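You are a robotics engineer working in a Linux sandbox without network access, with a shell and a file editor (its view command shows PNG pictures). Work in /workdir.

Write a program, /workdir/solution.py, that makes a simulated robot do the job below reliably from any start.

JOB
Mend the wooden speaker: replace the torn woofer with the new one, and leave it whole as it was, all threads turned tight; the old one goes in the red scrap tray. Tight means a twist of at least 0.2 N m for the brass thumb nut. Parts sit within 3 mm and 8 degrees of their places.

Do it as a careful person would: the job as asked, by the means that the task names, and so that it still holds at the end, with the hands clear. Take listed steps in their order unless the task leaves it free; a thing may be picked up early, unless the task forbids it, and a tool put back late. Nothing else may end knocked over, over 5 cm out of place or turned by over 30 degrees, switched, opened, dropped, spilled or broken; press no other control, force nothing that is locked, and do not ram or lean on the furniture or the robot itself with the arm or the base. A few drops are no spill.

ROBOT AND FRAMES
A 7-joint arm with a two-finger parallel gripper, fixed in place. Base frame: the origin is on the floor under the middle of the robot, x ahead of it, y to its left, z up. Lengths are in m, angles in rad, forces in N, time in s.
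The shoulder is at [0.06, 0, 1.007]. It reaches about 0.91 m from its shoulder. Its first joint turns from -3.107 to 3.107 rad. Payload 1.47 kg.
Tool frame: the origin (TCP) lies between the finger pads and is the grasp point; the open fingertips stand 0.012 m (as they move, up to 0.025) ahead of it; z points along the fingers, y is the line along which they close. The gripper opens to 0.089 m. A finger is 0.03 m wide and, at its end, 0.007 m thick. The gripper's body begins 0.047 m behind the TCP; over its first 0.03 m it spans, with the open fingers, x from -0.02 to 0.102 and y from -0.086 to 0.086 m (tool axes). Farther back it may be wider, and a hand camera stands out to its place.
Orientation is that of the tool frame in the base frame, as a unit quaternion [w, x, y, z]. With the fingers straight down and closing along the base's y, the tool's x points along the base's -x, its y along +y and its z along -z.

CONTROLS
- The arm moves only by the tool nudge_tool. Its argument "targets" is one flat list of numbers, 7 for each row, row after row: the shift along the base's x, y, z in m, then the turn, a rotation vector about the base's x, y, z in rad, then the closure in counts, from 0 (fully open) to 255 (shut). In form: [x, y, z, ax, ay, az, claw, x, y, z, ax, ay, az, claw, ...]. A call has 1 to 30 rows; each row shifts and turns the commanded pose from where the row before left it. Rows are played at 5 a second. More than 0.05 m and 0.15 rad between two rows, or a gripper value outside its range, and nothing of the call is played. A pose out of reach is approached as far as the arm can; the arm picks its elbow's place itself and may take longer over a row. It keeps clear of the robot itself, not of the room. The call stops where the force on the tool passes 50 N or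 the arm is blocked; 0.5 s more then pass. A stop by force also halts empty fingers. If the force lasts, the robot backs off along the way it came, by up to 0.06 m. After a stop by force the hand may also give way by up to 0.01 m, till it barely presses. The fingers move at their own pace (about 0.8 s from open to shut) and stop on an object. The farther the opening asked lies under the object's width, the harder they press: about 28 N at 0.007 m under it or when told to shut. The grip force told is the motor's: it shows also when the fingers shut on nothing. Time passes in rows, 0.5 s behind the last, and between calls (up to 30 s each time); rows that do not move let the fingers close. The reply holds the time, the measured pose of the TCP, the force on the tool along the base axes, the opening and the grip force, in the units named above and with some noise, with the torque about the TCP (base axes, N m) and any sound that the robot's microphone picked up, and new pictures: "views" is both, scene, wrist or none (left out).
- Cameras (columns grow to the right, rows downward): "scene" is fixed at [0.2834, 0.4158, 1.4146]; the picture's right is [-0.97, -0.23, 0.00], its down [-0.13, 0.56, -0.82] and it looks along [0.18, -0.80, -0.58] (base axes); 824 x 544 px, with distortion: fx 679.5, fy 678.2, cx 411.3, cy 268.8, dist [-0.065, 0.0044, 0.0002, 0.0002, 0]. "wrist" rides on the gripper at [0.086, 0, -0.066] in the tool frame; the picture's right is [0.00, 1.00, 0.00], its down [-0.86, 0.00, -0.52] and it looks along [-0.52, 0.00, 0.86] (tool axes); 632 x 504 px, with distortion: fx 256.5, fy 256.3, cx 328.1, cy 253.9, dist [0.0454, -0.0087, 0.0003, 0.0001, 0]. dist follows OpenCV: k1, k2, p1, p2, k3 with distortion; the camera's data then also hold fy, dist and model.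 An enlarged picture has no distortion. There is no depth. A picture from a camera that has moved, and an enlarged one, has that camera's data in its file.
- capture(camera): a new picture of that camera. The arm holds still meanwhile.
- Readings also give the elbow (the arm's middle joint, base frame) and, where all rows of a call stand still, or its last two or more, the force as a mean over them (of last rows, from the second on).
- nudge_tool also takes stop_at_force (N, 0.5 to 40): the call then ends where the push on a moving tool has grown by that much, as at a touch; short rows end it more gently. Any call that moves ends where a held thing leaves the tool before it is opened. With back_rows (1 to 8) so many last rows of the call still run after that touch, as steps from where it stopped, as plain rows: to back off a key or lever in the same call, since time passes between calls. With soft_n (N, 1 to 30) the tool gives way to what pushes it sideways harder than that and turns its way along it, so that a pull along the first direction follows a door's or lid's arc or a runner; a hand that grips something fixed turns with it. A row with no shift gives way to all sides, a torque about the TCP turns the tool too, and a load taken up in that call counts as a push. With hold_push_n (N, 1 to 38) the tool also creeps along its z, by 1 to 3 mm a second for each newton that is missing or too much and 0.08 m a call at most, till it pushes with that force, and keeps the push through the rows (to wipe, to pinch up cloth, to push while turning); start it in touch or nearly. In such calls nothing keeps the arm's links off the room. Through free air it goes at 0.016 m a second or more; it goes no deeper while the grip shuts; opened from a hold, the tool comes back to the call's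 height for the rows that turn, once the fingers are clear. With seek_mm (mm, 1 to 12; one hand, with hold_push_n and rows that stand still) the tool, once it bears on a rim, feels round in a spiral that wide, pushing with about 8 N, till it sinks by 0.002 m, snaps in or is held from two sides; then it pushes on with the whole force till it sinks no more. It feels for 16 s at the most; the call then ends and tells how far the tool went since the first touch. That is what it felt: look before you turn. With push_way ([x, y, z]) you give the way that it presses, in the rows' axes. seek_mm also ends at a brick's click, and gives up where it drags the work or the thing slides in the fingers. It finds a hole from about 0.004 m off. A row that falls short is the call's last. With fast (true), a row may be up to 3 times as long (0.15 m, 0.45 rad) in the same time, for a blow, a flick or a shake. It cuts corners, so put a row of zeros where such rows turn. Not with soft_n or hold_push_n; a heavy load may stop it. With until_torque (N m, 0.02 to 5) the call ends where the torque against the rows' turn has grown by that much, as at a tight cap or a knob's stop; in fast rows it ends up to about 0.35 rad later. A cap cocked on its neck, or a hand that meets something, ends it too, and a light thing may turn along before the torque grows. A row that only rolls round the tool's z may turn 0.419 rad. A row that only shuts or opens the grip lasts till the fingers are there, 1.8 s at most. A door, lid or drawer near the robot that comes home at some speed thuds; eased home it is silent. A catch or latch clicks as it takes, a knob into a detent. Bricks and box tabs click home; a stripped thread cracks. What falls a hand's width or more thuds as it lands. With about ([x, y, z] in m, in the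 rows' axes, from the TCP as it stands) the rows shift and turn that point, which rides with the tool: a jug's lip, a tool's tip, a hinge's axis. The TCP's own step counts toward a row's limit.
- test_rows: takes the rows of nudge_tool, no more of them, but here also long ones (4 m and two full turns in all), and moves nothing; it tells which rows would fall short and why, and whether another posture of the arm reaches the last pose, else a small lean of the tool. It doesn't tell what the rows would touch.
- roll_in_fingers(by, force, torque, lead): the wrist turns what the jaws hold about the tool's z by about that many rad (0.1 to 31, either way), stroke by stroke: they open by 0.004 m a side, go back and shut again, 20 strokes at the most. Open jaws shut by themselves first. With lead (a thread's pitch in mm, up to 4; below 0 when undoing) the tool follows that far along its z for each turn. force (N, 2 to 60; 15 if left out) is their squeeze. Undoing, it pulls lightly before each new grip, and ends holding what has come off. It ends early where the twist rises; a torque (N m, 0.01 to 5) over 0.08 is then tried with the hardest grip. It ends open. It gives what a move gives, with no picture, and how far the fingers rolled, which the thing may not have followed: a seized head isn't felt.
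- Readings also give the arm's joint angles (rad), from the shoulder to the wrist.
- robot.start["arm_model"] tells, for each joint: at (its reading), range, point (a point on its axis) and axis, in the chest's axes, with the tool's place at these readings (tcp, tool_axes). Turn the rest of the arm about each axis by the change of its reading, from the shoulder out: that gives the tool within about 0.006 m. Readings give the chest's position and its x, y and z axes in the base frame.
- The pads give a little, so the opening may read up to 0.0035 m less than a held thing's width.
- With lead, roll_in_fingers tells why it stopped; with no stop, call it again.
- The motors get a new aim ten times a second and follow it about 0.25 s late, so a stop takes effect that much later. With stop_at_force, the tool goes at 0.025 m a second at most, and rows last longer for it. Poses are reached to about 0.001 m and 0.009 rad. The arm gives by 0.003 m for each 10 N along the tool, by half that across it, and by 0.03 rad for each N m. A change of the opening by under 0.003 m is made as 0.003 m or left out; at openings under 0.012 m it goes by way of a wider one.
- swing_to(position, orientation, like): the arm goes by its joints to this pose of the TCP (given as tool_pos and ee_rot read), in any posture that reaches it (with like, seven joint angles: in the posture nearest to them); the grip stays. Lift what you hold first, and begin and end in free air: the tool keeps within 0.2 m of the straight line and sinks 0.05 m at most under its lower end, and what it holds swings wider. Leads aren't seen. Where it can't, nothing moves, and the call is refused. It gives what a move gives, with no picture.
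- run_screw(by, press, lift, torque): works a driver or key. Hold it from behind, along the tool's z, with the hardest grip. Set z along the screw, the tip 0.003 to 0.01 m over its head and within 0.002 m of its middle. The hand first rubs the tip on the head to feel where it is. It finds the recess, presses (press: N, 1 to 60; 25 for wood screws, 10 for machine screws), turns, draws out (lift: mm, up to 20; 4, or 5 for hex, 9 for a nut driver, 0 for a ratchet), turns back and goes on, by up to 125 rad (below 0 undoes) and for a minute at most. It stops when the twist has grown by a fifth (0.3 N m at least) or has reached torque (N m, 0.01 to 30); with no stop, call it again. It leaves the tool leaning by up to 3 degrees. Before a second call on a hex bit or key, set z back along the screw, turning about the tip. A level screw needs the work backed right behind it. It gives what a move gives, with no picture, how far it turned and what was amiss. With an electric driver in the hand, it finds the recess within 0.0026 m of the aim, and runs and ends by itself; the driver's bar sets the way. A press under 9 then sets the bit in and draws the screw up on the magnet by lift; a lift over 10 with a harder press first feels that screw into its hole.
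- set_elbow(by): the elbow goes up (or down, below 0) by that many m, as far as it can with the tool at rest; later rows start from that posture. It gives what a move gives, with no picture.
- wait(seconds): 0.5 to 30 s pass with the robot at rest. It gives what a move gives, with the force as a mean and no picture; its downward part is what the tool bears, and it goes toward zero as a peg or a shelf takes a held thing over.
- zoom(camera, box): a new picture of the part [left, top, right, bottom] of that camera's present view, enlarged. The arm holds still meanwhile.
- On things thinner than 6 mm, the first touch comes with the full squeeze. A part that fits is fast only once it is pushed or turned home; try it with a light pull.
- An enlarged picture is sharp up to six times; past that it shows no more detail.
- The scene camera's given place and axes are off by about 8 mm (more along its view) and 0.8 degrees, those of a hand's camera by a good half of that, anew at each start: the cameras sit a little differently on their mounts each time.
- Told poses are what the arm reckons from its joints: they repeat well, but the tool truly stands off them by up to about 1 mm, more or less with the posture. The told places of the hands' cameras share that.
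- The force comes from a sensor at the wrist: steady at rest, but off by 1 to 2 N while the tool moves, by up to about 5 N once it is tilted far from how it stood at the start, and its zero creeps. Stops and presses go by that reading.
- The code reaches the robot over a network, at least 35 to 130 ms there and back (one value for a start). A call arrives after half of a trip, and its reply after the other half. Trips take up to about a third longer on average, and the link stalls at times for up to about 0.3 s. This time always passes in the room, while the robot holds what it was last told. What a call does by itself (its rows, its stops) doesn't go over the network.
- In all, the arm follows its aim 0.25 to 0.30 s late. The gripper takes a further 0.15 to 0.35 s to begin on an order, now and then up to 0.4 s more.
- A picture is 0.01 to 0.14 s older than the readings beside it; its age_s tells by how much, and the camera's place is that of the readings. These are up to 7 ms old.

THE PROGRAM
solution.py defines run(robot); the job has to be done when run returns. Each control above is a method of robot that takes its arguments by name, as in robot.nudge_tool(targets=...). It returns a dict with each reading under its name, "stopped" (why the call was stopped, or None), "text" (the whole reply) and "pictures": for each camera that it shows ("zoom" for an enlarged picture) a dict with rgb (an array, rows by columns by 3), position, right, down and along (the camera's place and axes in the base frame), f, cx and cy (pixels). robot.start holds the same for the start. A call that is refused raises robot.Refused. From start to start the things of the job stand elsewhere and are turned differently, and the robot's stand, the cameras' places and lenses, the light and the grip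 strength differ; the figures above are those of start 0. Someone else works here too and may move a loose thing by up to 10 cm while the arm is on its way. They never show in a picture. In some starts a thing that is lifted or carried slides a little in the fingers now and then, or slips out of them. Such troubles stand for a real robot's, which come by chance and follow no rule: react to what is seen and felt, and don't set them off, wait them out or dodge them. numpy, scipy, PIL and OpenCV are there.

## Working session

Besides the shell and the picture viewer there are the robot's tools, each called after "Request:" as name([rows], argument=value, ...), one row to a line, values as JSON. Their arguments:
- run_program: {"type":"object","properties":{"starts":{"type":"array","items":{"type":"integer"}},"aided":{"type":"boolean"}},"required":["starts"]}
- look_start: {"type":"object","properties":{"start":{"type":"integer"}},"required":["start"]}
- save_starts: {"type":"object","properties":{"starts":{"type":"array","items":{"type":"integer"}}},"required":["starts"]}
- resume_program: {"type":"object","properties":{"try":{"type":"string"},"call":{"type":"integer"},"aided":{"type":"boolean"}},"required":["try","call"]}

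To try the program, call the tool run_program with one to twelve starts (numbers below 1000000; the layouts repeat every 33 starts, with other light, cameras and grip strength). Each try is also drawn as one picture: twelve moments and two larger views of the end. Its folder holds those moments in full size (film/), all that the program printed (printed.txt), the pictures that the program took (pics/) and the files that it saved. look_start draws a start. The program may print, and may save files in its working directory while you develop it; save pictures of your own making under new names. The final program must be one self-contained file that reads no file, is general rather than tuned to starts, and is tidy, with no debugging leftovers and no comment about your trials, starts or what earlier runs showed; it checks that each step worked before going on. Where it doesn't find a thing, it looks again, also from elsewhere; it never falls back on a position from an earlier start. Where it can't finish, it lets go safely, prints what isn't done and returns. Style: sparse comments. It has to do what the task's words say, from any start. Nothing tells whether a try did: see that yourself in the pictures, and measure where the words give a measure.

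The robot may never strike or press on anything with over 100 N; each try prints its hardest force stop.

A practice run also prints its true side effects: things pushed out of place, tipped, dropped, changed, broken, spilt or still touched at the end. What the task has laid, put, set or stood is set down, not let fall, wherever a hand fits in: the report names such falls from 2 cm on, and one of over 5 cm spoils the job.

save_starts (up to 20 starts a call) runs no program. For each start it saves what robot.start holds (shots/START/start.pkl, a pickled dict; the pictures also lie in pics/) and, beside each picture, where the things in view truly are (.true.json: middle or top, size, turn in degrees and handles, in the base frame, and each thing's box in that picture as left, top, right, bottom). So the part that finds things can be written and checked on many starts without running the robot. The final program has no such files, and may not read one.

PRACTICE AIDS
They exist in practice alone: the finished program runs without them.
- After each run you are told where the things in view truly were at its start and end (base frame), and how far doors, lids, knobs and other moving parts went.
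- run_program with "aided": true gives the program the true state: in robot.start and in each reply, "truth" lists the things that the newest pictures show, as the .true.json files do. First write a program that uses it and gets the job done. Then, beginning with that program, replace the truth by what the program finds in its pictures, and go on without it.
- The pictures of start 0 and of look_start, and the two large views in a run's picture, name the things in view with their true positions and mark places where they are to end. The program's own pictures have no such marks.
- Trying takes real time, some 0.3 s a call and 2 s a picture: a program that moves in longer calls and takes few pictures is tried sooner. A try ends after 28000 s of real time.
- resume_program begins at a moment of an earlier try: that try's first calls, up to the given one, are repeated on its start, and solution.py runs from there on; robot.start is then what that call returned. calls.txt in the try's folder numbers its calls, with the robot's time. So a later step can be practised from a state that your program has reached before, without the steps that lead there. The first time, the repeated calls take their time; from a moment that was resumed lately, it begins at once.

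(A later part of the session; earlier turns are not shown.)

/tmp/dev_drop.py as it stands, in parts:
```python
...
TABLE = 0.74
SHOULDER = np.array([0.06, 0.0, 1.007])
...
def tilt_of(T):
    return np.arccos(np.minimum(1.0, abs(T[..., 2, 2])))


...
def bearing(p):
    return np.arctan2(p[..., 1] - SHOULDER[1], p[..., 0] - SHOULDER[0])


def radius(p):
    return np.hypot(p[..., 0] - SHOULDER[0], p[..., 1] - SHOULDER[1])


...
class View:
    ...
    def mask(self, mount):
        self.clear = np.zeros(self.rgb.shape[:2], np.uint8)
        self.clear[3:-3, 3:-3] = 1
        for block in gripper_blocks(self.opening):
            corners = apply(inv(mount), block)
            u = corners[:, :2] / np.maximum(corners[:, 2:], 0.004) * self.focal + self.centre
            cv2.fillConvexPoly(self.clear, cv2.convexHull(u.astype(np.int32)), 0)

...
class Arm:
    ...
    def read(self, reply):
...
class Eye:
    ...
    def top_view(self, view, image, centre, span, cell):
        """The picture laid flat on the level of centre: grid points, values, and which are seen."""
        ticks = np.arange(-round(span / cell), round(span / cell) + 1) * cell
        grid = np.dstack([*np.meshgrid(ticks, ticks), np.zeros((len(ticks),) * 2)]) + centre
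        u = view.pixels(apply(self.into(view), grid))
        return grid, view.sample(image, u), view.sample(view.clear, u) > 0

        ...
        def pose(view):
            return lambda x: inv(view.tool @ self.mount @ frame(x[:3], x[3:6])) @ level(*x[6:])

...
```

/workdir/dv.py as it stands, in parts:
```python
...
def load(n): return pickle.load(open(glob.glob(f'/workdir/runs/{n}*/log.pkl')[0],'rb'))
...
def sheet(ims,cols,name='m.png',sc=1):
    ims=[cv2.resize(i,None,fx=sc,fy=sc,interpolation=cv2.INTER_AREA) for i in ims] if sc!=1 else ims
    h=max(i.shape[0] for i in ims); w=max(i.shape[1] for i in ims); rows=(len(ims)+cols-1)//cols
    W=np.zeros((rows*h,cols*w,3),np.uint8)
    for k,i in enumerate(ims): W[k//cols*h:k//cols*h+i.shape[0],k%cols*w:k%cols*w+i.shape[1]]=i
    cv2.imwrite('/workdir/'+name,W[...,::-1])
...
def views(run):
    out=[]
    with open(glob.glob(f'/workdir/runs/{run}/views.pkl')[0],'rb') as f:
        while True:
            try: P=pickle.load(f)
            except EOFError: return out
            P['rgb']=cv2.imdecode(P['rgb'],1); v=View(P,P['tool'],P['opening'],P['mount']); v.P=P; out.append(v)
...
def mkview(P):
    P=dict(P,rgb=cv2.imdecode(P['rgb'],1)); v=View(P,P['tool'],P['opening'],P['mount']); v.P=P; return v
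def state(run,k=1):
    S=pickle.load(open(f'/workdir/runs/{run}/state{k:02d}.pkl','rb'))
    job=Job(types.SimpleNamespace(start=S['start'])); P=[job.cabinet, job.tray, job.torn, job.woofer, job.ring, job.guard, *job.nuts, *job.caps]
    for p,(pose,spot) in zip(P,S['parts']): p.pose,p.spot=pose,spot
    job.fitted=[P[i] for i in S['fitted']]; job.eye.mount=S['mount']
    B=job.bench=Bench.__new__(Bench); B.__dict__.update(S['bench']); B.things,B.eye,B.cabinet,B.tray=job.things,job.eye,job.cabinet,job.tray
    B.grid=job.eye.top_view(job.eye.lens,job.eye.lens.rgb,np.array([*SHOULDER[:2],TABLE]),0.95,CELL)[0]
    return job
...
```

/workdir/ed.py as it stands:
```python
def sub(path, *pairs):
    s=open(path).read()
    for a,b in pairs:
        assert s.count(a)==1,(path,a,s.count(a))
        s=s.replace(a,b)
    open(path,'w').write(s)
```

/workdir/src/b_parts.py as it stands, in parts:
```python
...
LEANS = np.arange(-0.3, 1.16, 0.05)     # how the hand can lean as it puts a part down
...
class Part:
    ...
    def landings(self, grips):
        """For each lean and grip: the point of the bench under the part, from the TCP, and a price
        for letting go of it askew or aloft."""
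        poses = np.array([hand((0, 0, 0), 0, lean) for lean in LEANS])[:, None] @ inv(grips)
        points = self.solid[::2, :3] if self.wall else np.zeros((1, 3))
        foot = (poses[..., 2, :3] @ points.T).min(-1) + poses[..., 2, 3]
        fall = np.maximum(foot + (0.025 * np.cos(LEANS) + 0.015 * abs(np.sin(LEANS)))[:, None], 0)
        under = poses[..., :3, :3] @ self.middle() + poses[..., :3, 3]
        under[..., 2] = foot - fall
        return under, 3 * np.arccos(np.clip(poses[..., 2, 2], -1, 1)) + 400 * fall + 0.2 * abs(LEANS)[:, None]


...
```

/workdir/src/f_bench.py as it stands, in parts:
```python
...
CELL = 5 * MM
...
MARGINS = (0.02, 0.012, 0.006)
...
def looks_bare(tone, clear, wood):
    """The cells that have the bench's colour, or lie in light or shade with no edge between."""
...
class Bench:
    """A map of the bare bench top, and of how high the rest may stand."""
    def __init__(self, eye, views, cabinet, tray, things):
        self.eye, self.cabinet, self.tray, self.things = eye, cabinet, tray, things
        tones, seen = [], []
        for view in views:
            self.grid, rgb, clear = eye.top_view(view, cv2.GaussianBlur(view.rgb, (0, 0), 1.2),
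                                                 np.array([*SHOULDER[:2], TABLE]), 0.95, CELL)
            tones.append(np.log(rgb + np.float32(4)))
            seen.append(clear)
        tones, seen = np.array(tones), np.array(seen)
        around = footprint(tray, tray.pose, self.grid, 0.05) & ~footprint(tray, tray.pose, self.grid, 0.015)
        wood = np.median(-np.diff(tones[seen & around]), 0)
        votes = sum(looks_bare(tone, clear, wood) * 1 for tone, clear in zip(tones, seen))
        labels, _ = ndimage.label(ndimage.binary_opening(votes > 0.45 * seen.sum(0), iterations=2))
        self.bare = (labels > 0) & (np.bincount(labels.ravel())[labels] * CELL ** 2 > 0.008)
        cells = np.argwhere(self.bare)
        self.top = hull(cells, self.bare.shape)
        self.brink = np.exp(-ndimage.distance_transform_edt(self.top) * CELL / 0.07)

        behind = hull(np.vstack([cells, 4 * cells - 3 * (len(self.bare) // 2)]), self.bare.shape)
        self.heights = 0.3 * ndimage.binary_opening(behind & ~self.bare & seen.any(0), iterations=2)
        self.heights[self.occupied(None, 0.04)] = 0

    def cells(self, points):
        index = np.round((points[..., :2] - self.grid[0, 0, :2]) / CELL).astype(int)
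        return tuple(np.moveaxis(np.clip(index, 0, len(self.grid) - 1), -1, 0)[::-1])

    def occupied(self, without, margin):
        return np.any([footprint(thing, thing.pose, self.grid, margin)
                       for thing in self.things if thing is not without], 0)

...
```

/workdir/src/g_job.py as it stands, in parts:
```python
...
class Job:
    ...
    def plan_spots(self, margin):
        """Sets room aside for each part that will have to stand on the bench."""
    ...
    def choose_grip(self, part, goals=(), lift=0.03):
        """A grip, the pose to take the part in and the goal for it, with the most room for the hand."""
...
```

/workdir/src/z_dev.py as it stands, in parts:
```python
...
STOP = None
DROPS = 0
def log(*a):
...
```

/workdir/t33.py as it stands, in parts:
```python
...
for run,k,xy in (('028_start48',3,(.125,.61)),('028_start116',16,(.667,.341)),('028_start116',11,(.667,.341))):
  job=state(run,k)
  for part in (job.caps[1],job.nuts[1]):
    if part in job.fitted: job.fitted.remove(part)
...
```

```bash
cd /workdir && ls runs/029*; cp -r src src_029 && python - <<'EOF'
from ed import sub
sub('src/f_bench.py',
("""        votes = sum(looks_bare(tone, clear, wood) * 1 for tone, clear in zip(tones, seen))
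        labels, _ = ndimage.label(ndimage.binary_opening(votes > 0.45 * seen.sum(0), iterations=2))
""","""        bares = np.array([looks_bare(tone, clear, wood) for tone, clear in zip(tones, seen)])
        labels, _ = ndimage.label(ndimage.binary_opening(bares.sum(0) > 0.45 * seen.sum(0), iterations=2))
"""),
("""        self.heights = 0.3 * ndimage.binary_opening(behind & ~self.bare & seen.any(0), iterations=2)
        self.heights[self.occupied(None, 0.04)] = 0
""","""        clutter = ndimage.binary_opening(behind & ~self.bare & seen.any(0), iterations=2) & ~self.occupied(None, 0.04)
        self.heights = clutter * ndimage.maximum_filter(self.carve(clutter, views, bares & self.bare), 7)

    def carve(self, solid, views, bares):
        \"\"\"How high things may stand: no higher than where a picture shows bare bench behind them.\"\"\"
        heights = np.zeros(solid.shape)
        for z in np.arange(0.01, 0.29, 0.01):
            heights[solid] = z + 0.02
            for view, bare in zip(views, bares):
                camera = (view.tool @ self.eye.mount)[:3, 3]
                beyond = camera + (self.grid - camera) * (camera[2] - TABLE) / (camera[2] - TABLE - z)
                solid = solid & ~bare[self.cells(beyond)]
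        return heights
"""))
EOF
cat > t35.py <<'EOF'
from dv import *
import sys
last={}
for f in sorted(glob.glob('runs/*/state01.pkl')):
    r=f.split('/')[1]; last[int(r.split('start')[1])%33]=r
def first_views(run,n):
    out=[]
    with open(f'/workdir/runs/{run}/views.pkl','rb') as f:
        for k in range(n): out.append(mkview(pickle.load(f)))
    return out
def rebuilt(r):
    job=state(r); V=first_views(r,5)
    for v in V: v.mask(job.eye.mount)
    job.bench=Bench(job.eye,V,job.cabinet,job.tray,job.things); return job,V
if __name__=='__main__':
  ims=[]
  for l in map(int,sys.argv[1:]):
    job,V=rebuilt(last[l]); B=job.bench
    h=cv2.applyColorMap(np.uint8(B.heights/0.3*255),cv2.COLORMAP_JET)[...,::-1].copy(); h[B.heights==0]=0; h[B.bare]=200
    tv=[job.eye.top_view(v,v.rgb,np.array([*SHOULDER[:2],TABLE]),0.95,CELL) for v in V]
    rgb=(sum(t[1]*1.*t[2][...,None] for t in tv)/np.maximum(sum(t[2]*1 for t in tv),1)[...,None]).astype(np.uint8)
    ims+=[rgb[::-1],h[::-1]]
  sheet(ims,4)
EOF
python t35.py 15 17 0 1 2 3
```

```text
calls.txt
film
film.png
pics
printed.txt
solution.py
```

View /workdir/m.png

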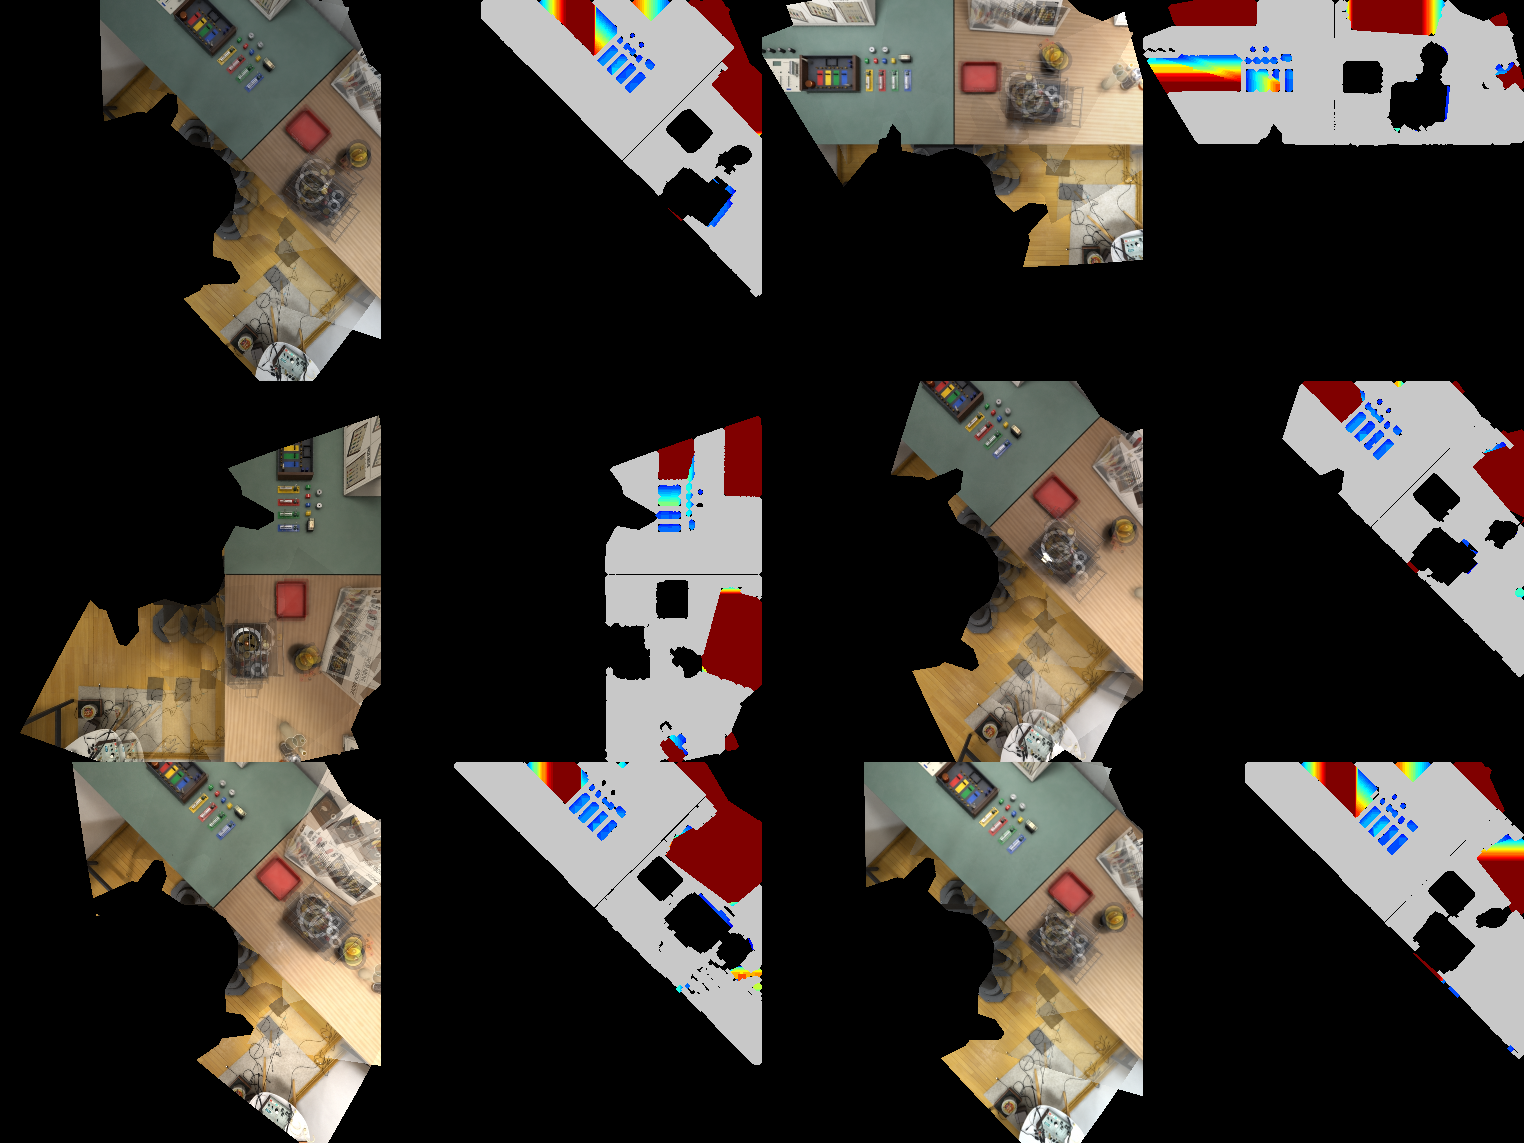

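```bash
cd /workdir && ls -la runs/029* | head -20; ls -d runs/029*; cat runs/029*/printed.txt; tail -3 runs/029*/calls.txt | cut -c1-200; wc -l runs/029*/calls.txt; diff runs/029*/solution.py solution.py | head
```

```text
total 1656
drwxr-xr-x   4 agent agent    4096 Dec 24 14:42 .
drwxr-xr-x 133 agent agent    4096 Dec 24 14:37 ..
-rw-r--r--   1 agent agent    6786 Jan  1  1970 calls.txt
drwxr-xr-x   2 agent agent    4096 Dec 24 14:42 film
-rw-r--r--   1 agent agent 1635026 Jan  1  1970 film.png
drwxr-xr-x   2 agent agent    4096 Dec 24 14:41 pics
-rw-r--r--   1 agent agent     428 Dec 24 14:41 printed.txt
-rw-r--r--   1 agent agent   26935 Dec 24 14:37 solution.py
runs/029_start48
over [0.0651 0.5707 0.8038] 0.0156 [([0.091, 0.581, 0.809], 0, -82.0)]
near [0.0653 0.5709 0.7697] 0.0156 [([0.092, 0.581, 0.775], 0, -82.0)]
down [0.0649 0.5711 0.7632] 0.0156 [([0.091, 0.581, 0.769], 0, -82.0)]
open [0.0649 0.5711 0.7632] 0.0275 [([0.067, 0.573, 0.748], 90, -80.0)]
up4 [0.065  0.5707 0.7664] 0.0275 [([0.067, 0.573, 0.748], 90, -80.0)]
up30 [0.065  0.5701 0.793 ] 0.0275 [([0.067, 0.573, 0.748], 90, -80.0)]
332 615.1 s capture
333 616.4 s nudge_tool
334 616.5 s capture
334 runs/029_start48/calls.txt
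140a141
> LEANS = np.arange(-0.3, 1.16, 0.05)     # how the hand can lean as it puts a part down
201a203,213
>     def landings(self, grips):
>         """For each lean and grip: the point of the bench under the part, from the TCP, and a price
>         for letting go of it askew or aloft."""
>         poses = np.array([hand((0, 0, 0), 0, lean) for lean in LEANS])[:, None] @ inv(grips)
>         points = self.solid[::2, :3] if self.wall else np.zeros((1, 3))
>         foot = (poses[..., 2, :3] @ points.T).min(-1) + poses[..., 2, 3]
>         fall = np.maximum(foot + (0.025 * np.cos(LEANS) + 0.015 * abs(np.sin(LEANS)))[:, None], 0)
```

```bash
cd /workdir && cat > t30.py <<'EOF'
from t35 import *
for l,r in sorted(last.items()):
    job,V=rebuilt(r); B=job.bench
    for m in MARGINS:
        ok=job.plan_spots(m)
        if ok: break
    g=job.choose_grip(job.woofer)[0]
    print(l,r,m,ok,'woofer r %.2f lean %.2f'%(radius(job.woofer.pose[:3,3]),tilt_of(g)),'bearings',np.round([bearing(p.spot[:3,3]) for p in job.things if p.spot is not None],2),flush=True)
EOF
(time python t30.py) > o1.txt 2>&1 &
cd /workdir && python - <<'EOF'
s=open('t33.py').read().replace('from dv import *','from t35 import *').replace("  job=state(run,k)\n","  job=state(run,k); job.bench.heights=rebuilt(run)[0].bench.heights\n")
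open('t33.py','w').write(s)
EOF
python t33.py; wait; cat o1.txt
```

```text
028_start48 black cap up pick tilt 0.04 w 0.016 [-5.  0. 25.] | put lean 0.04 askew 0.00 fall 0.0 True [0.13  0.605] 0.3 0.6 s
028_start48 black cap side pick tilt 0.39 w 0.016 [-5. -0. 23.] | put lean 1.15 askew 0.81 fall 0.0 False [0.085 0.575] 0.3 0.5 s
028_start48 black cap down pick tilt 0.58 w 0.016 [-5.   0.  26.7] | put lean 1.15 askew 1.41 fall 0.0 False [0.085 0.58 ] 0.3 0.5 s
028_start48 thumb nut up pick tilt 0.04 w 0.025 [-5.   0.  20.7] | put lean 0.04 askew 0.00 fall 0.0 True [0.495 0.535] 0.3 0.5 s
028_start48 thumb nut side pick tilt 0.39 w 0.025 [-5.   0.  18.4] | put lean 1.15 askew 0.81 fall 0.0 False [0.07 0.59] 0.3 0.5 s
028_start48 thumb nut down pick tilt 0.08 w 0.025 [-5.   0.  23.7] | put lean 1.15 askew 1.91 fall 0.0 False [0.07 0.59] 0.3 0.5 s
028_start116 black cap up pick tilt 0.04 w 0.016 [-5.  0. 25.] | put lean 0.04 askew 0.00 fall 0.0 True [0.4 0.6] 0.3 0.6 s
028_start116 black cap side pick tilt 0.01 w 0.016 [-5.  -0.  20.1] | put lean 1.15 askew 0.41 fall -0.0 False [0.67  0.315] 0.3 0.4 s
028_start116 black cap down pick tilt 0.58 w 0.016 [-5.   0.  26.7] | put lean 1.15 askew 1.41 fall 0.0 False [0.67 0.32] 0.2 0.4 s
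028_start116 thumb nut up pick tilt 0.04 w 0.025 [-5.   0.  20.7] | put lean 0.04 askew 0.00 fall 0.0 True [0.4 0.6] 0.3 0.5 s
028_start116 thumb nut side pick tilt 0.01 w 0.025 [-5. -0. 17.] | put lean 1.15 askew 0.41 fall 0.3 False [0.685 0.29 ] 0.2 0.3 s
028_start116 thumb nut down pick tilt 0.08 w 0.025 [-5.   0.  23.7] | put lean 1.15 askew 1.91 fall -0.1 False [0.685 0.29 ] 0.2 0.4 s
028_start116 black cap up pick tilt 0.04 w 0.016 [-5.  0. 25.] | put lean 0.04 askew 0.00 fall 0.0 True [0.42 0.58] 0.3 0.5 s
028_start116 black cap side pick tilt 0.01 w 0.016 [-15.    0.   20.1] | put lean 1.15 askew 0.41 fall 0.0 False [0.67  0.285] 0.3 0.8 s
028_start116 black cap down pick tilt 0.58 w 0.016 [-5.  -0.  26.7] | put lean 1.15 askew 1.41 fall -0.0 False [0.655 0.285] 0.3 0.9 s
028_start116 thumb nut up pick tilt 0.04 w 0.025 [-5.   0.  20.7] | put lean 0.04 askew 0.00 fall 0.0 True [0.415 0.59 ] 0.3 0.6 s
028_start116 thumb nut side pick tilt 0.01 w 0.025 [-15.  -0.  20.] | put lean 1.15 askew 0.41 fall 0.0 False [0.675 0.275] 0.3 0.8 s
028_start116 thumb nut down pick tilt 0.08 w 0.025 [-5.   0.  23.7] | put lean 1.15 askew 1.91 fall -0.1 False [0.665 0.285] 0.3 1.3 s
0 019_start0 0.02 True woofer r 0.69 lean 0.00 bearings [-0.53 -0.68 -0.56 -0.86 -0.79  0.21]
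1 022_start34 0.02 True woofer r 0.83 lean 0.55 bearings [-0.16  0.55  0.34  0.91  1.31  1.37  1.04]
2 022_start35 0.02 True woofer r 0.77 lean 0.25 bearings [ 1.28  1.1   0.05 -0.06 -0.07  0.97  0.53]
3 024_start69 0.02 True woofer r 0.78 lean 0.30 bearings [ 1.55  1.24  0.46  0.75 -0.07 -0.16  0.84]
4 023_start37 0.02 True woofer r 0.65 lean 0.00 bearings [-0.24  0.43  0.33  0.06  0.43  1.17]
5 024_start71 0.02 True woofer r 0.84 lean 0.55 bearings [ 1.62 -0.17  0.54  0.77  0.89  0.49  0.86]
6 023_start39 0.02 True woofer r 0.74 lean 0.10 bearings [ 1.48  0.7   0.2   0.68  0.77 -0.04  1.15]
7 028_start40 0.02 True woofer r 0.78 lean 0.30 bearings [ 1.61  1.25  0.44 -0.1   0.76 -0.2   0.86]
8 028_start41 0.02 True woofer r 0.88 lean 0.80 bearings [1.27 0.41 0.63 1.4  0.32 0.85 0.93]
9 028_start42 0.012 True woofer r 0.80 lean 0.35 bearings [ 0.43  1.5   0.26  0.75 -0.17  0.86  0.84]
10 028_start43 0.02 True woofer r 0.75 lean 0.15 bearings [ 0.76  1.38 -0.07  1.12  1.27  1.39  1.09]
11 027_start77 0.02 True woofer r 0.80 lean 0.40 bearings [ 1.42  0.62 -0.04 -0.14  0.47  1.52  1.1 ]
12 028_start45 0.02 True woofer r 0.82 lean 0.45 bearings [-0.1   1.57  0.76  0.87  1.13  1.2   0.85]
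13 028_start46 0.02 True woofer r 0.79 lean 0.35 bearings [0.34 0.36 0.73 0.91 1.02 0.67 1.06]
14 028_start47 0.02 True woofer r 0.79 lean 0.35 bearings [ 1.42  0.64  0.5  -0.03 -0.07 -0.12  1.12]
15 028_start48 0.02 True woofer r 0.81 lean 0.40 bearings [1.27 0.3  0.77 0.9  0.21 1.45 0.86]
16 028_start49 0.02 True woofer r 0.76 lean 0.20 bearings [1.23 0.22 0.53 0.76 0.87 0.44 0.85]
17 028_start116 0.02 True woofer r 0.79 lean 0.35 bearings [1.88 1.11 1.06 1.46 0.52 0.5  1.67]
18 028_start51 0.02 True woofer r 0.83 lean 0.50 bearings [ 1.33  0.95  0.23  0.84 -0.24  0.92  0.31]
19 028_start52 0.02 True woofer r 0.80 lean 0.35 bearings [1.24 0.28 0.76 1.36 0.22 0.87 0.85]
20 025_start86 0.02 True woofer r 0.86 lean 0.65 bearings [ 1.3   0.34  0.76  0.8   0.87 -0.26  0.85]
21 025_start87 0.02 True woofer r 0.75 lean 0.15 bearings [-1.04 -0.33 -0.71  0.15 -0.62 -1.07  0.3 ]
22 027_start88 0.02 True woofer r 0.81 lean 0.40 bearings [1.02 0.52 1.25 1.43 1.56 1.67 1.74]
23 027_start89 0.02 True woofer r 0.86 lean 0.70 bearings [ 0.43  1.21  1.43  0.78 -0.19  0.98  0.85]
24 020_start24 0.02 True woofer r 0.66 lean 0.00 bearings [ 0.77  0.32  0.45  0.5  -0.49 -0.41]
25 025_start91 0.02 True woofer r 0.77 lean 0.25 bearings [ 1.43  0.57  0.83 -0.1   0.82  1.13  1.09]
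26 025_start92 0.02 True woofer r 0.80 lean 0.40 bearings [ 1.35  0.41  0.34  0.85 -0.18 -0.27  0.95]
27 027_start93 0.02 True woofer r 0.80 lean 0.40 bearings [1.33 0.25 0.15 0.77 0.26 0.87 0.86]
28 027_start94 0.02 True woofer r 0.74 lean 0.15 bearings [0.88 0.97 0.29 0.59 0.33 1.24 0.25]
29 027_start95 0.02 True woofer r 0.79 lean 0.35 bearings [ 0.33  1.15 -0.23  1.01  0.98 -0.28  0.51]
30 027_start96 0.02 True woofer r 0.64 lean 0.00 bearings [1.41 1.62 1.73 0.89 0.83 1.79]
31 019_start31 0.02 True woofer r 0.81 lean 0.45 bearings [1.6  0.3  1.25 0.49 0.09 0.1  0.96]
32 027_start98 0.02 True woofer r 0.78 lean 0.30 bearings [-0.02  1.44  0.49  0.7   0.38  0.84  1.1 ]

real	2m24.551s
user	2m20.250s
sys	0m4.103s
```

```bash
cd /workdir && cat rl.sh; for d in runs/02[2-8]_*; do [ -f $d/log.txt ] && awk -v d=$d '/examine/{l=$0} /sought/{n=split(l,a," "); print d, l}' $d/log.txt | grep -E "nut|cap" | sed -E 's/\[[^]]*\]//g; s/true-est.*tilt/tilt/' | cut -c1-150; done
```

```text
#!/bin/bash
# rl.sh run : the recoveries of a run, condensed
awk '/DROP|RETRY/{on=1} /== step/{if(on)print; on=0} on' runs/$1/log.txt | grep -v 'settled\|stroke\|  cabinet\|locate cabinet\|^  File\|^    \S\|~~~\|pull \|lift w' | sed 's/stopped in row \([0-9]*\): FORCE/F\1/; s/ T\[[^]]*\]//; s/  */ /g; s/thumb nut/nut/; s/true-est/te/; s/ yaw [-0-9.]*//' | cut -c1-${W:-150}
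runs/023_start36  160   297 examine thumb nut  (0.4446 0.1906 0.7400 y143.7 t2.0) 1.0 0.52 tilt 0
runs/023_start36  898  1684 examine thumb nut  (0.6515 -0.0384 0.7521 y86.9 t71.0) -0.33 0.35 tilt 0
runs/023_start36 1283  2383 examine thumb nut  (0.5293 0.0750 0.8268 y88.8 t64.4) 0.43 0.15 tilt 0
runs/023_start36 1654  2998 examine thumb nut  (0.7372 0.0300 0.8132 y-44.4 t89.1) -0.02 0.08 tilt 0
runs/023_start36 2015  3598 examine thumb nut  (0.6104 0.0891 0.8351 y99.0 t76.2) 0.24 0.15 tilt 0
runs/023_start36 2374  4257 examine thumb nut  (0.6275 0.0386 0.8286 y-106.8 t59.7) -0.5 0.29 tilt 0
runs/023_start36 2726  4859 examine thumb nut  none False 0.0 
runs/023_start36 3060  5421 examine thumb nut  none False 0.0 
runs/023_start37  242   481 examine thumb nut  (0.3677 0.1106 0.8444 y-82.1 t0.4) 1.0 0.41 tilt 0
runs/023_start37  509   952 examine thumb nut  (0.5656 0.2238 0.7405 y111.4 t2.4) 1.0 0.5 tilt 0
runs/023_start37  556  1053 examine thumb nut  (0.5606 0.2279 0.7405 y-119.3 t2.5) 1.0 0.42 tilt 0
runs/023_start37  629  1193 examine thumb nut  (0.5605 0.2284 0.7406 y10.3 t2.9) 1.0 0.48 tilt 0
runs/023_start37  735  1409 examine thumb nut  (0.3051 0.1986 0.7407 y-155.1 t1.2) 1.0 0.51 tilt 0
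runs/023_start37  916  1790 examine red cap  (0.5589 -0.0004 0.7474 y42.6 t88.1) 0.03 0.56 tilt 90
runs/023_start37  947  1864 examine red cap  (0.6475 -0.0851 0.7403 y-13.7 t0.6) 1.0 0.64 tilt 0
runs/023_start38  166   293 examine black cap  (0.4238 0.2686 0.7478 y-109.5 t87.3) 0.05 0.43 tilt 90
runs/023_start38  231   427 examine black cap  (0.0582 0.4885 0.7485 y179.8 t89.6) -0.01 0.45 tilt 90
runs/023_start38  263   497 examine black cap  (-0.0253 0.5892 0.7401 y-142.9 t0.8) 1.0 0.55 tilt 0
runs/023_start38  800  1599 examine thumb nut  none False 0.0 
runs/023_start38 1242  2417 examine thumb nut  (0.5222 0.0300 0.8083 y-37.9 t79.2) -0.19 0.1 tilt 0
runs/023_start38 1679  3208 examine thumb nut  (0.5593 0.1280 0.8227 y-55.2 t59.5) -0.51 0.21 tilt 0
runs/023_start38 2083  3964 examine thumb nut  (0.4698 0.1766 0.8102 y74.2 t87.2) -0.05 0.19 tilt 0
runs/023_start39  165   303 examine thumb nut  (0.7598 0.1565 0.7542 y4.9 t1.2) -1.0 0.42 tilt 180
runs/023_start39  212   411 examine thumb nut  (0.0647 0.5759 0.7401 y-22.9 t0.7) 1.0 0.61 tilt 0
runs/023_start39  294   592 examine thumb nut  (0.6214 -0.0524 0.7404 y137.7 t1.3) 1.0 0.57 tilt 0
runs/023_start39  536   984 examine thumb nut  (0.7299 0.1234 0.7402 y22.6 t1.8) 1.0 0.6 tilt 0
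runs/023_start39  565  1044 examine thumb nut  (0.7398 0.1528 0.7547 y52.1 t1.9) -1.0 0.42 tilt 180
runs/023_start39  610  1141 examine thumb nut  (0.6876 -0.0086 0.7396 y-141.4 t1.7) 1.0 0.53 tilt 0
runs/023_start39  637  1198 examine thumb nut  (0.7256 0.0300 0.7403 y70.7 t0.9) 1.0 0.58 tilt 0
runs/024_start71  561  1124 examine black cap  (0.4307 0.1947 0.7396 y159.0 t0.7) 1.0 0.63 tilt 0
runs/024_start71  640  1271 examine black cap  (0.8289 0.1632 0.7480 y-48.1 t87.8) 0.04 0.49 tilt 90
runs/024_start71  670  1334 examine black cap  (0.7460 -0.0214 0.7485 y8.2 t88.7) 0.02 0.56 tilt 90
runs/024_start71  713  1435 examine black cap  (0.2113 0.5247 0.7398 y-164.5 t0.8) 1.0 0.59 tilt 0
runs/024_start75  154   312 examine thumb nut  (0.4991 0.2440 0.7405 y-59.1 t1.5) 1.0 0.44 tilt 0
runs/024_start75  472   909 examine thumb nut  none False 0.0 
runs/024_start77  624  1183 examine thumb nut  (0.5596 0.0559 0.8025 y145.8 t77.1) -0.22 0.14 tilt 0
runs/024_start77  877  1580 examine thumb nut  (0.6222 0.1412 0.8118 y-126.3 t56.0) 0.56 0.26 tilt 0
runs/024_start79  492   953 examine thumb nut  (0.6157 0.0869 0.8383 y-0.9 t1.7) 1.0 0.36 tilt 0
runs/024_start79  611  1163 examine thumb nut  (0.6152 0.0870 0.8382 y-11.0 t0.3) 1.0 0.37 tilt 0
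runs/024_start79  654  1232 examine thumb nut  (0.6153 0.0869 0.8381 y125.4 t0.6) 1.0 0.38 tilt 0
runs/024_start79  762  1417 examine thumb nut  (0.5459 -0.0322 0.8385 y114.3 t1.3) 1.0 0.36 tilt 0
runs/024_start79  809  1490 examine thumb nut  (0.5461 -0.0327 0.8383 y-168.0 t1.2) 1.0 0.37 tilt 0
runs/024_start79  854  1563 examine thumb nut  (0.5461 -0.0326 0.8382 y2.1 t1.0) 1.0 0.36 tilt 0
runs/024_start79  899  1637 examine thumb nut  (0.5458 -0.0326 0.8382 y113.2 t0.4) 1.0 0.37 tilt 0
runs/025_start89  412   801 examine thumb nut  (0.1621 0.6205 0.7403 y-109.8 t0.7) 1.0 0.68 tilt 0
runs/025_start89  654  1285 examine black cap  (-0.0328 0.5856 0.7477 y151.0 t90.0) 0.0 0.55 tilt 90
runs/025_start89  722  1419 examine black cap  (0.0900 0.8154 0.7485 y55.9 t89.9) -0.0 0.4 tilt 90
runs/025_start89  755  1481 examine black cap  (0.0897 0.8154 0.7483 y-94.9 t88.2) -0.03 0.42 tilt 90
runs/025_start89 1041  2037 examine black cap  (0.3990 0.4645 0.7840 y-92.3 t66.7) -0.4 0.19 tilt 90
runs/025_start89 1153  2254 examine black cap  (0.2674 0.8109 0.7453 y82.4 t9.9) 0.98 0.47 tilt 90
runs/025_start89 1406  2735 examine black cap  (0.4956 0.5305 0.7795 y129.5 t86.5) 0.06 0.4 tilt 90
runs/025_start89 1745  3367 examine black cap  (0.4830 0.5431 0.7775 y125.2 t86.4) 0.06 0.28 tilt 90
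runs/025_start92  523  1050 examine red cap  (0.6425 0.2067 0.7402 y114.2 t0.9) 1.0 0.75 tilt 0
runs/025_start92  548  1099 examine red cap  (0.6422 0.2068 0.7406 y-127.6 t1.4) 1.0 0.74 tilt 0
runs/027_start77  449   855 examine thumb nut  (0.6921 -0.0172 0.7401 y149.8 t0.6) 1.0 0.55 tilt 0
runs/027_start77  503   964 examine thumb nut  (0.4757 0.3499 0.7404 y52.1 t2.6) 1.0 0.59 tilt 0
runs/027_start93  155   307 examine thumb nut  (0.7116 0.1188 0.7408 y-47.1 t3.4) 1.0 0.6 tilt 0
runs/028_start116  641  1229 examine black cap  (0.6661 0.3417 0.7584 y-161.8 t3.1) -1.0 0.73 tilt 180
runs/028_start40  157   314 examine thumb nut  (0.6128 0.3038 0.7444 y43.1 t1.9) 1.0 0.67 tilt 0
runs/028_start40  623  1247 examine red cap  (0.6070 0.4929 0.7392 y43.3 t0.2) 1.0 0.65 tilt 0
runs/028_start40  664  1323 examine red cap  (0.6826 0.3689 0.7402 y171.8 t0.7) 1.0 0.7 tilt 0
runs/028_start40  689  1374 examine red cap  (0.6829 0.3691 0.7407 y140.0 t0.6) 1.0 0.68 tilt 0
runs/028_start41  238   465 examine thumb nut  (0.6046 0.1222 0.8265 y-143.9 t40.6) 0.76 0.6 tilt 40
runs/028_start41  268   533 examine thumb nut  (0.1143 0.6203 0.7408 y118.1 t1.3) 1.0 0.66 tilt 0
runs/028_start42  530   996 examine thumb nut  (0.6230 0.5575 0.7397 y-112.7 t1.3) 1.0 0.66 tilt 0
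runs/028_start43  205   422 examine thumb nut  (0.4244 0.3025 0.7398 y-173.2 t1.9) 1.0 0.65 tilt 0
runs/028_start45  124   220 examine red cap  (0.5911 0.2223 0.7408 y153.7 t13.4) 0.97 0.4 tilt 0
runs/028_start45  148   265 examine red cap  (0.5951 0.2241 0.7399 y71.6 t0.3) 1.0 0.55 tilt 0
runs/028_start45  296   533 examine red cap  (0.5952 0.2240 0.7399 y100.6 t0.6) 1.0 0.55 tilt 0
runs/028_start45  583  1056 examine red cap  none False 0.0 
runs/028_start45  840  1522 examine red cap  (0.5749 0.1842 0.8373 y149.2 t84.9) 0.09 0.15 tilt 0
runs/028_start46  180   351 examine thumb nut  (0.6158 0.0861 0.8440 y75.1 t0.9) 1.0 0.61 tilt 0
runs/028_start46  501   935 examine thumb nut  (0.1902 0.4915 0.7392 y142.2 t2.1) 1.0 0.68 tilt 0
runs/028_start47  202   415 examine thumb nut  (0.5324 0.1168 0.8440 y-19.7 t1.1) 1.0 0.56 tilt 0
runs/028_start47  601  1236 examine red cap  (0.8022 0.2129 0.7392 y115.6 t1.0) 1.0 0.68 tilt 0
runs/028_start47  633  1309 examine red cap  (0.7460 -0.0118 0.7403 y74.3 t1.0) 1.0 0.7 tilt 0
runs/028_start48  137   241 examine black cap  (0.8310 0.0266 0.7472 y44.2 t89.8) -0.0 0.56 tilt 90
runs/028_start48  164   290 examine black cap  (0.8309 0.0265 0.7465 y45.5 t89.6) -0.01 0.53 tilt 90
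runs/028_start48  191   340 examine black cap  (0.8306 0.0269 0.7470 y-136.5 t88.8) -0.02 0.54 tilt 90
runs/028_start48  274   483 examine black cap  (0.8308 0.0269 0.7466 y-134.1 t89.9) 0.0 0.58 tilt 90
runs/028_start48  309   564 examine black cap  (0.1289 0.6170 0.7485 y129.3 t90.0) -0.0 0.58 tilt 90
runs/028_start48  345   645 examine black cap  (0.0831 0.5709 0.7482 y93.7 t90.0) 0.0 0.61 tilt 90
runs/028_start48  380   723 examine black cap  (0.0767 0.5658 0.7485 y-113.9 t89.9) 0.0 0.62 tilt 90
runs/028_start48  414   798 examine black cap  (0.0672 0.5790 0.7485 y137.0 t89.9) 0.0 0.65 tilt 90
runs/028_start48  448   878 examine black cap  (0.0781 0.5861 0.7474 y114.8 t89.7) 0.01 0.63 tilt 90
runs/028_start48  485   968 examine black cap  (0.0812 0.5880 0.7401 y-136.7 t0.7) 1.0 0.73 tilt 0
runs/028_start48  622  1244 examine thumb nut  (0.6920 0.1355 0.7402 y-174.4 t1.6) 1.0 0.63 tilt 0
runs/028_start48  929  1826 examine thumb nut  (0.4513 0.4553 0.7398 y-38.0 t0.5) 1.0 0.4 tilt 0
runs/028_start48  964  1892 examine thumb nut  (0.4509 0.4548 0.7399 y-168.3 t1.2) 1.0 0.64 tilt 0
runs/028_start48 1079  2133 examine thumb nut  (0.5643 0.3741 0.7403 y48.5 t0.8) 1.0 0.66 tilt 0
runs/028_start48 1208  2441 examine red cap  (0.7048 0.1548 0.7401 y-68.0 t0.8) 1.0 0.71 tilt 0
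runs/028_start49  110   198 examine black cap  (0.6602 0.0739 0.8298 y170.3 t88.4) 0.03 0.53 tilt 88
runs/028_start49  142   272 examine black cap  (0.1123 0.5446 0.7476 y-79.7 t89.4) 0.01 0.6 tilt 90
runs/028_start49  177   348 examine black cap  (0.1196 0.5499 0.7401 y-13.1 t0.5) 1.0 0.71 tilt 0
runs/028_start49  252   504 examine thumb nut  (0.7058 0.0320 0.8440 y-153.0 t1.2) 1.0 0.6 tilt 0
runs/028_start51  404   775 examine thumb nut  (0.7162 0.0512 0.8440 y-135.4 t1.6) 1.0 0.58 tilt 0
runs/028_start51  608  1092 examine thumb nut  (0.6980 0.2172 0.7406 y-126.4 t2.0) 1.0 0.63 tilt 0
runs/028_start52  157   306 examine thumb nut  (0.6725 0.2446 0.7443 y141.2 t0.3) 1.0 0.67 tilt 0
runs/028_start52  238   482 examine thumb nut  (0.6005 0.1285 0.7406 y178.5 t1.3) 1.0 0.53 tilt 0
runs/028_start52  459   875 examine thumb nut  (0.5606 0.5368 0.7402 y171.9 t1.6) 1.0 0.67 tilt 0
runs/028_start52  685  1360 examine black cap  (0.4312 0.1597 0.7406 y172.8 t0.9) 1.0 0.76 tilt 0
```

```bash
cd /workdir && sed -n '/ 165   303/,/ 212   411/p' runs/023_start39/log.txt | grep -v settled | cut -c1-220; grep -n "def lay_aside" -A28 runs/028_start48/solution.py; grep -n "def odd_grip(" -A45 runs/028_start48/solution.py | grep -v log
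```

```text
 165   303 examine thumb nut [76.02 15.65 74.44] (0.7598 0.1565 0.7542 y4.9 t1.2) -1.0 0.42 true-est [ 0.24  0.66 -0.24] yaw -81.9 tilt 180
 165   303 sought 0.42
 165   303 odd grip (0.7583 0.1474 0.7685 y-99.0 t9.3) lean 2.96 left 1.81 w 0.0255 cost 7.2 [0.]
 173   328 grasp thumb nut [-0.43 -0.50 -0.30 mm | 0.1 -0.3 0.2 deg] 0.16 w0.0256 F[ 0.6 -0.4  1.3] T[0.05 0.14 0.04] j7 1.77 
 179   348 lower 3.5 [-0.04 -0.05 32.15] w0.0256 F[ 3.1 -2.6  0.4] T[0.03 0.32 0.59] j7 2.61 stopped in row 5: FORCE
 179   348 RETRY the thumb nut did not come down where it should w0.0256 F[ 3.1 -2.6  0.4] T[0.03 0.32 0.59] j7 2.61 stopped in row 5: FORCE
 184   360 hold thumb nut [0.21 -0.52 4.45 mm | 0.0 1.1 -0.0 deg] 0.27 0.01 true-est [-0.2  -0.32  1.4 ] yaw 58.2 tilt 104
 186   366 lower 3.5 [0.5  1.72 1.25] w0.0256 F[ 1.5 -1.5  1.2] T[-0.03  0.17  0.25] j7 1.50 stopped in row 9: FORCE
 192   378 locate cabinet (0.5361 0.1129 0.7402 y-55.8 t0.0) 0.79 [0.14 -0.02 0.18 mm | -0.0 0.0 -0.1 deg] true-est [-0.09  0.13 -0.68] yaw -0.2 tilt 0
 192   378    cabinet [0.18 0.06 0.12 mm | -0.0 -0.0 -0.0 deg]
 203   393 examine thumb nut [ 6.   59.5  74.98] (0.0654 0.5751 0.7402 y155.5 t3.8) 1.0 0.59 true-est [-0.11  0.6  -0.2 ] yaw 107.5 tilt 0
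 212   411 examine thumb nut [ 6.5  57.55 74.99] (0.0647 0.5759 0.7401 y-22.9 t0.7) 1.0 0.61 true-est [ 0.42  0.1  -0.07] yaw -74.1 tilt 0
1345:    def lay_aside(self, part, upright=True):
1346-        near = self.seat(part) @ inv(self.hold) if upright else self.arm.tool
1347-        spots = (self.bench.find_spot(part, inv(self.hold), near, margin) for margin in MARGINS)
1348-        spot = next((spot for spot in spots if spot is not None), None)
1349-        if spot is None:
1350-            raise Unfinished(f"there is no room to put the {part.name} down")
1351-        log('aside', part.name, pp(spot), pp(spot @ inv(self.hold)), round(float(roll_of(spot @ inv(self.hold))), 2))  #dbg
1352-        try:
1353-            self.set_down(spot, upright)
1354-        except Retry:
1355-            if self.holding():
1356-                self.bench.bar(part, spot)
1357-            raise
1358-        part.spot = None
1359-
1360-    # ------------------------------------------------------------ gripping
1361-
1362-    def seat_grip(self, part):
1363-        for grip in part.grips():
1364-            if workable(self.seat(part) @ grip, part.mesh + 0.02):
1365-                return grip
1366-        raise Unfinished(f"the place of the {part.name} is out of reach")
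1367-
1368-    def choose_grip(self, part, goals=(), lift=0.03):
1369-        """A grip, the pose to take the part in and the goal for it, with the most room for the hand."""
1370-        seated = part in self.fitted
1371-        options, least = [], None
1372-        for rank, grip in enumerate(part.grips()):
1373-            if least is not None and tilt_of(grip) > least + 0.01:
1534:    def odd_grip(self, part):
1535-        """The tool pose and width for a part that lies anyhow: clear of things, and fit to stand it up."""
1536-        grips, widths = map(np.array, zip(*part.odd_grips()))
1537-        tools = part.pose @ grips
1538-        usable = workable(tools, 0.04) & (tools[:, 2, 2] < -0.4)
1539-        grips, widths, tools = grips[usable], widths[usable], tools[usable]
1540-        if not len(grips):
1541-            raise Unfinished(f"the {part.name} lies out of reach")
1542-        lean = np.arctan2(grips[:, 2, 0], -grips[:, 2, 2])
1543-        left = np.where(widths == part.width, abs(lean - np.clip(lean, *LEANS)), 2.0)
1544-        cost = 3 * left + tilt_of(tools) + 0.2 * abs(lean)
1545-        cost += 40 * np.linalg.norm(grips[:, :3, 3] - part.middle(), axis=1)
1546-        for width in set(widths):
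1547-            cost[widths == width] += 2 * self.bench.clash(tools[widths == width], width + SLACK, part)
1548-        for tried in self.tried:
1549-            cost += 3 * (np.linalg.norm((tools - tried)[:, :3, :3], axis=(1, 2)) < 0.6)
1550-        best = np.argmin(cost)
1552-        return tools[best], widths[best]
1553-
1554-    def stand_up(self, part):
1555-        """Moves a part to a free spot, turned as far upright as the hand can; tells whether that is enough."""
1556-        arm = self.arm
1557-        tool, width = self.odd_grip(part)
1558-        self.tried.append(tool)
1559-        way = part.pose[:3, 2] if not part.wall else np.array([0, 0, 1.0])
1560-        way = way - tool[:3, 1] * (way @ tool[:3, 1])
1561-        arm.set_claw(width + SLACK)
1562-        self.go(frame(0.035 * way) @ tool)
1563-        arm.settle(frame(0.035 * way) @ tool, 0.8 * MM)
1564-        self.decoys.append(apply(part.pose, part.middle()))
1565-        self.close_on(part, tool, width)
1566-        if not arm.rise(0.03, 3 * MM, stop_at_force=9):
1567-            self.let_go()
1568-            raise Retry(f"the {part.name} is caught")
1569-        self.tried, self.decoys = [], []
1570-        lean, fingers = np.arctan2(self.hold[0, 2], -self.hold[2, 2]), hand_points(width)
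1571-        upright = not part.wall or (width == part.width and LEANS[0] < lean < 0.5
1572-                                    and apply(inv(self.hold), fingers)[:, 2].min() > -MM)
1573-        if not upright:
1574-            tool = hand((0, 0, 0), 0, np.clip(lean, *LEANS) * (width == part.width))
1575-            points = apply(tool @ self.hold, part.solid[:, :3])
1576-            lowest = min(points[:, 2].min(), apply(tool, fingers)[:, 2].min())
1577-            self.hold = inv(tool) @ level(*points[:, :2].mean(0), lowest)
1578-        self.lay_aside(part, upright)
1579-        return upright
```

```bash
cd /workdir && python - <<'EOF'
from ed import sub
sub('src/b_parts.py',
("""        return under, 3 * np.arccos(np.clip(poses[..., 2, 2], -1, 1)) + 400 * fall + 0.2 * abs(LEANS)[:, None]
""","""        askew = np.arccos(np.clip(poses[..., 2, 2], -1, 1))
        return under, 3 * askew + 2 * (askew > 0.45) + 400 * fall + 0.2 * abs(LEANS)[:, None]
"""))
EOF
python t33.py | cut -c1-140 | head -6; ./build.sh dev None; sed -i 's/^DROPS = 0/DROPS = 3/' solution.py; python -c "import ast;ast.parse(open('solution.py').read())"; df -h /workdir | tail -1
```

```text
028_start48 black cap up pick tilt 0.04 w 0.016 [-5.  0. 25.] | put lean 0.04 askew 0.00 fall 0.0 True [0.13  0.605] 0.3 0.6 s
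028_start48 black cap side pick tilt 0.39 w 0.016 [-5. -0. 23.] | put lean 1.15 askew 0.81 fall 0.0 False [0.085 0.575] 0.3 0.5 s
028_start48 black cap down pick tilt 0.58 w 0.016 [-5.   0.  26.7] | put lean 1.15 askew 1.41 fall 0.0 False [0.085 0.58 ] 0.3 0.5 s
028_start48 thumb nut up pick tilt 0.04 w 0.025 [-5.   0.  20.7] | put lean 0.04 askew 0.00 fall 0.0 True [0.495 0.535] 0.3 0.6 s
028_start48 thumb nut side pick tilt 0.39 w 0.025 [-5.   0.  18.4] | put lean 1.15 askew 0.81 fall 0.0 False [0.07 0.59] 0.3 0.5 s
028_start48 thumb nut down pick tilt 0.08 w 0.025 [-5.   0.  23.7] | put lean 1.15 askew 1.91 fall 0.0 False [0.07 0.59] 0.3 0.5 s
1933 solution.py
/dev/vda        252G   15G   68G  18% /
```

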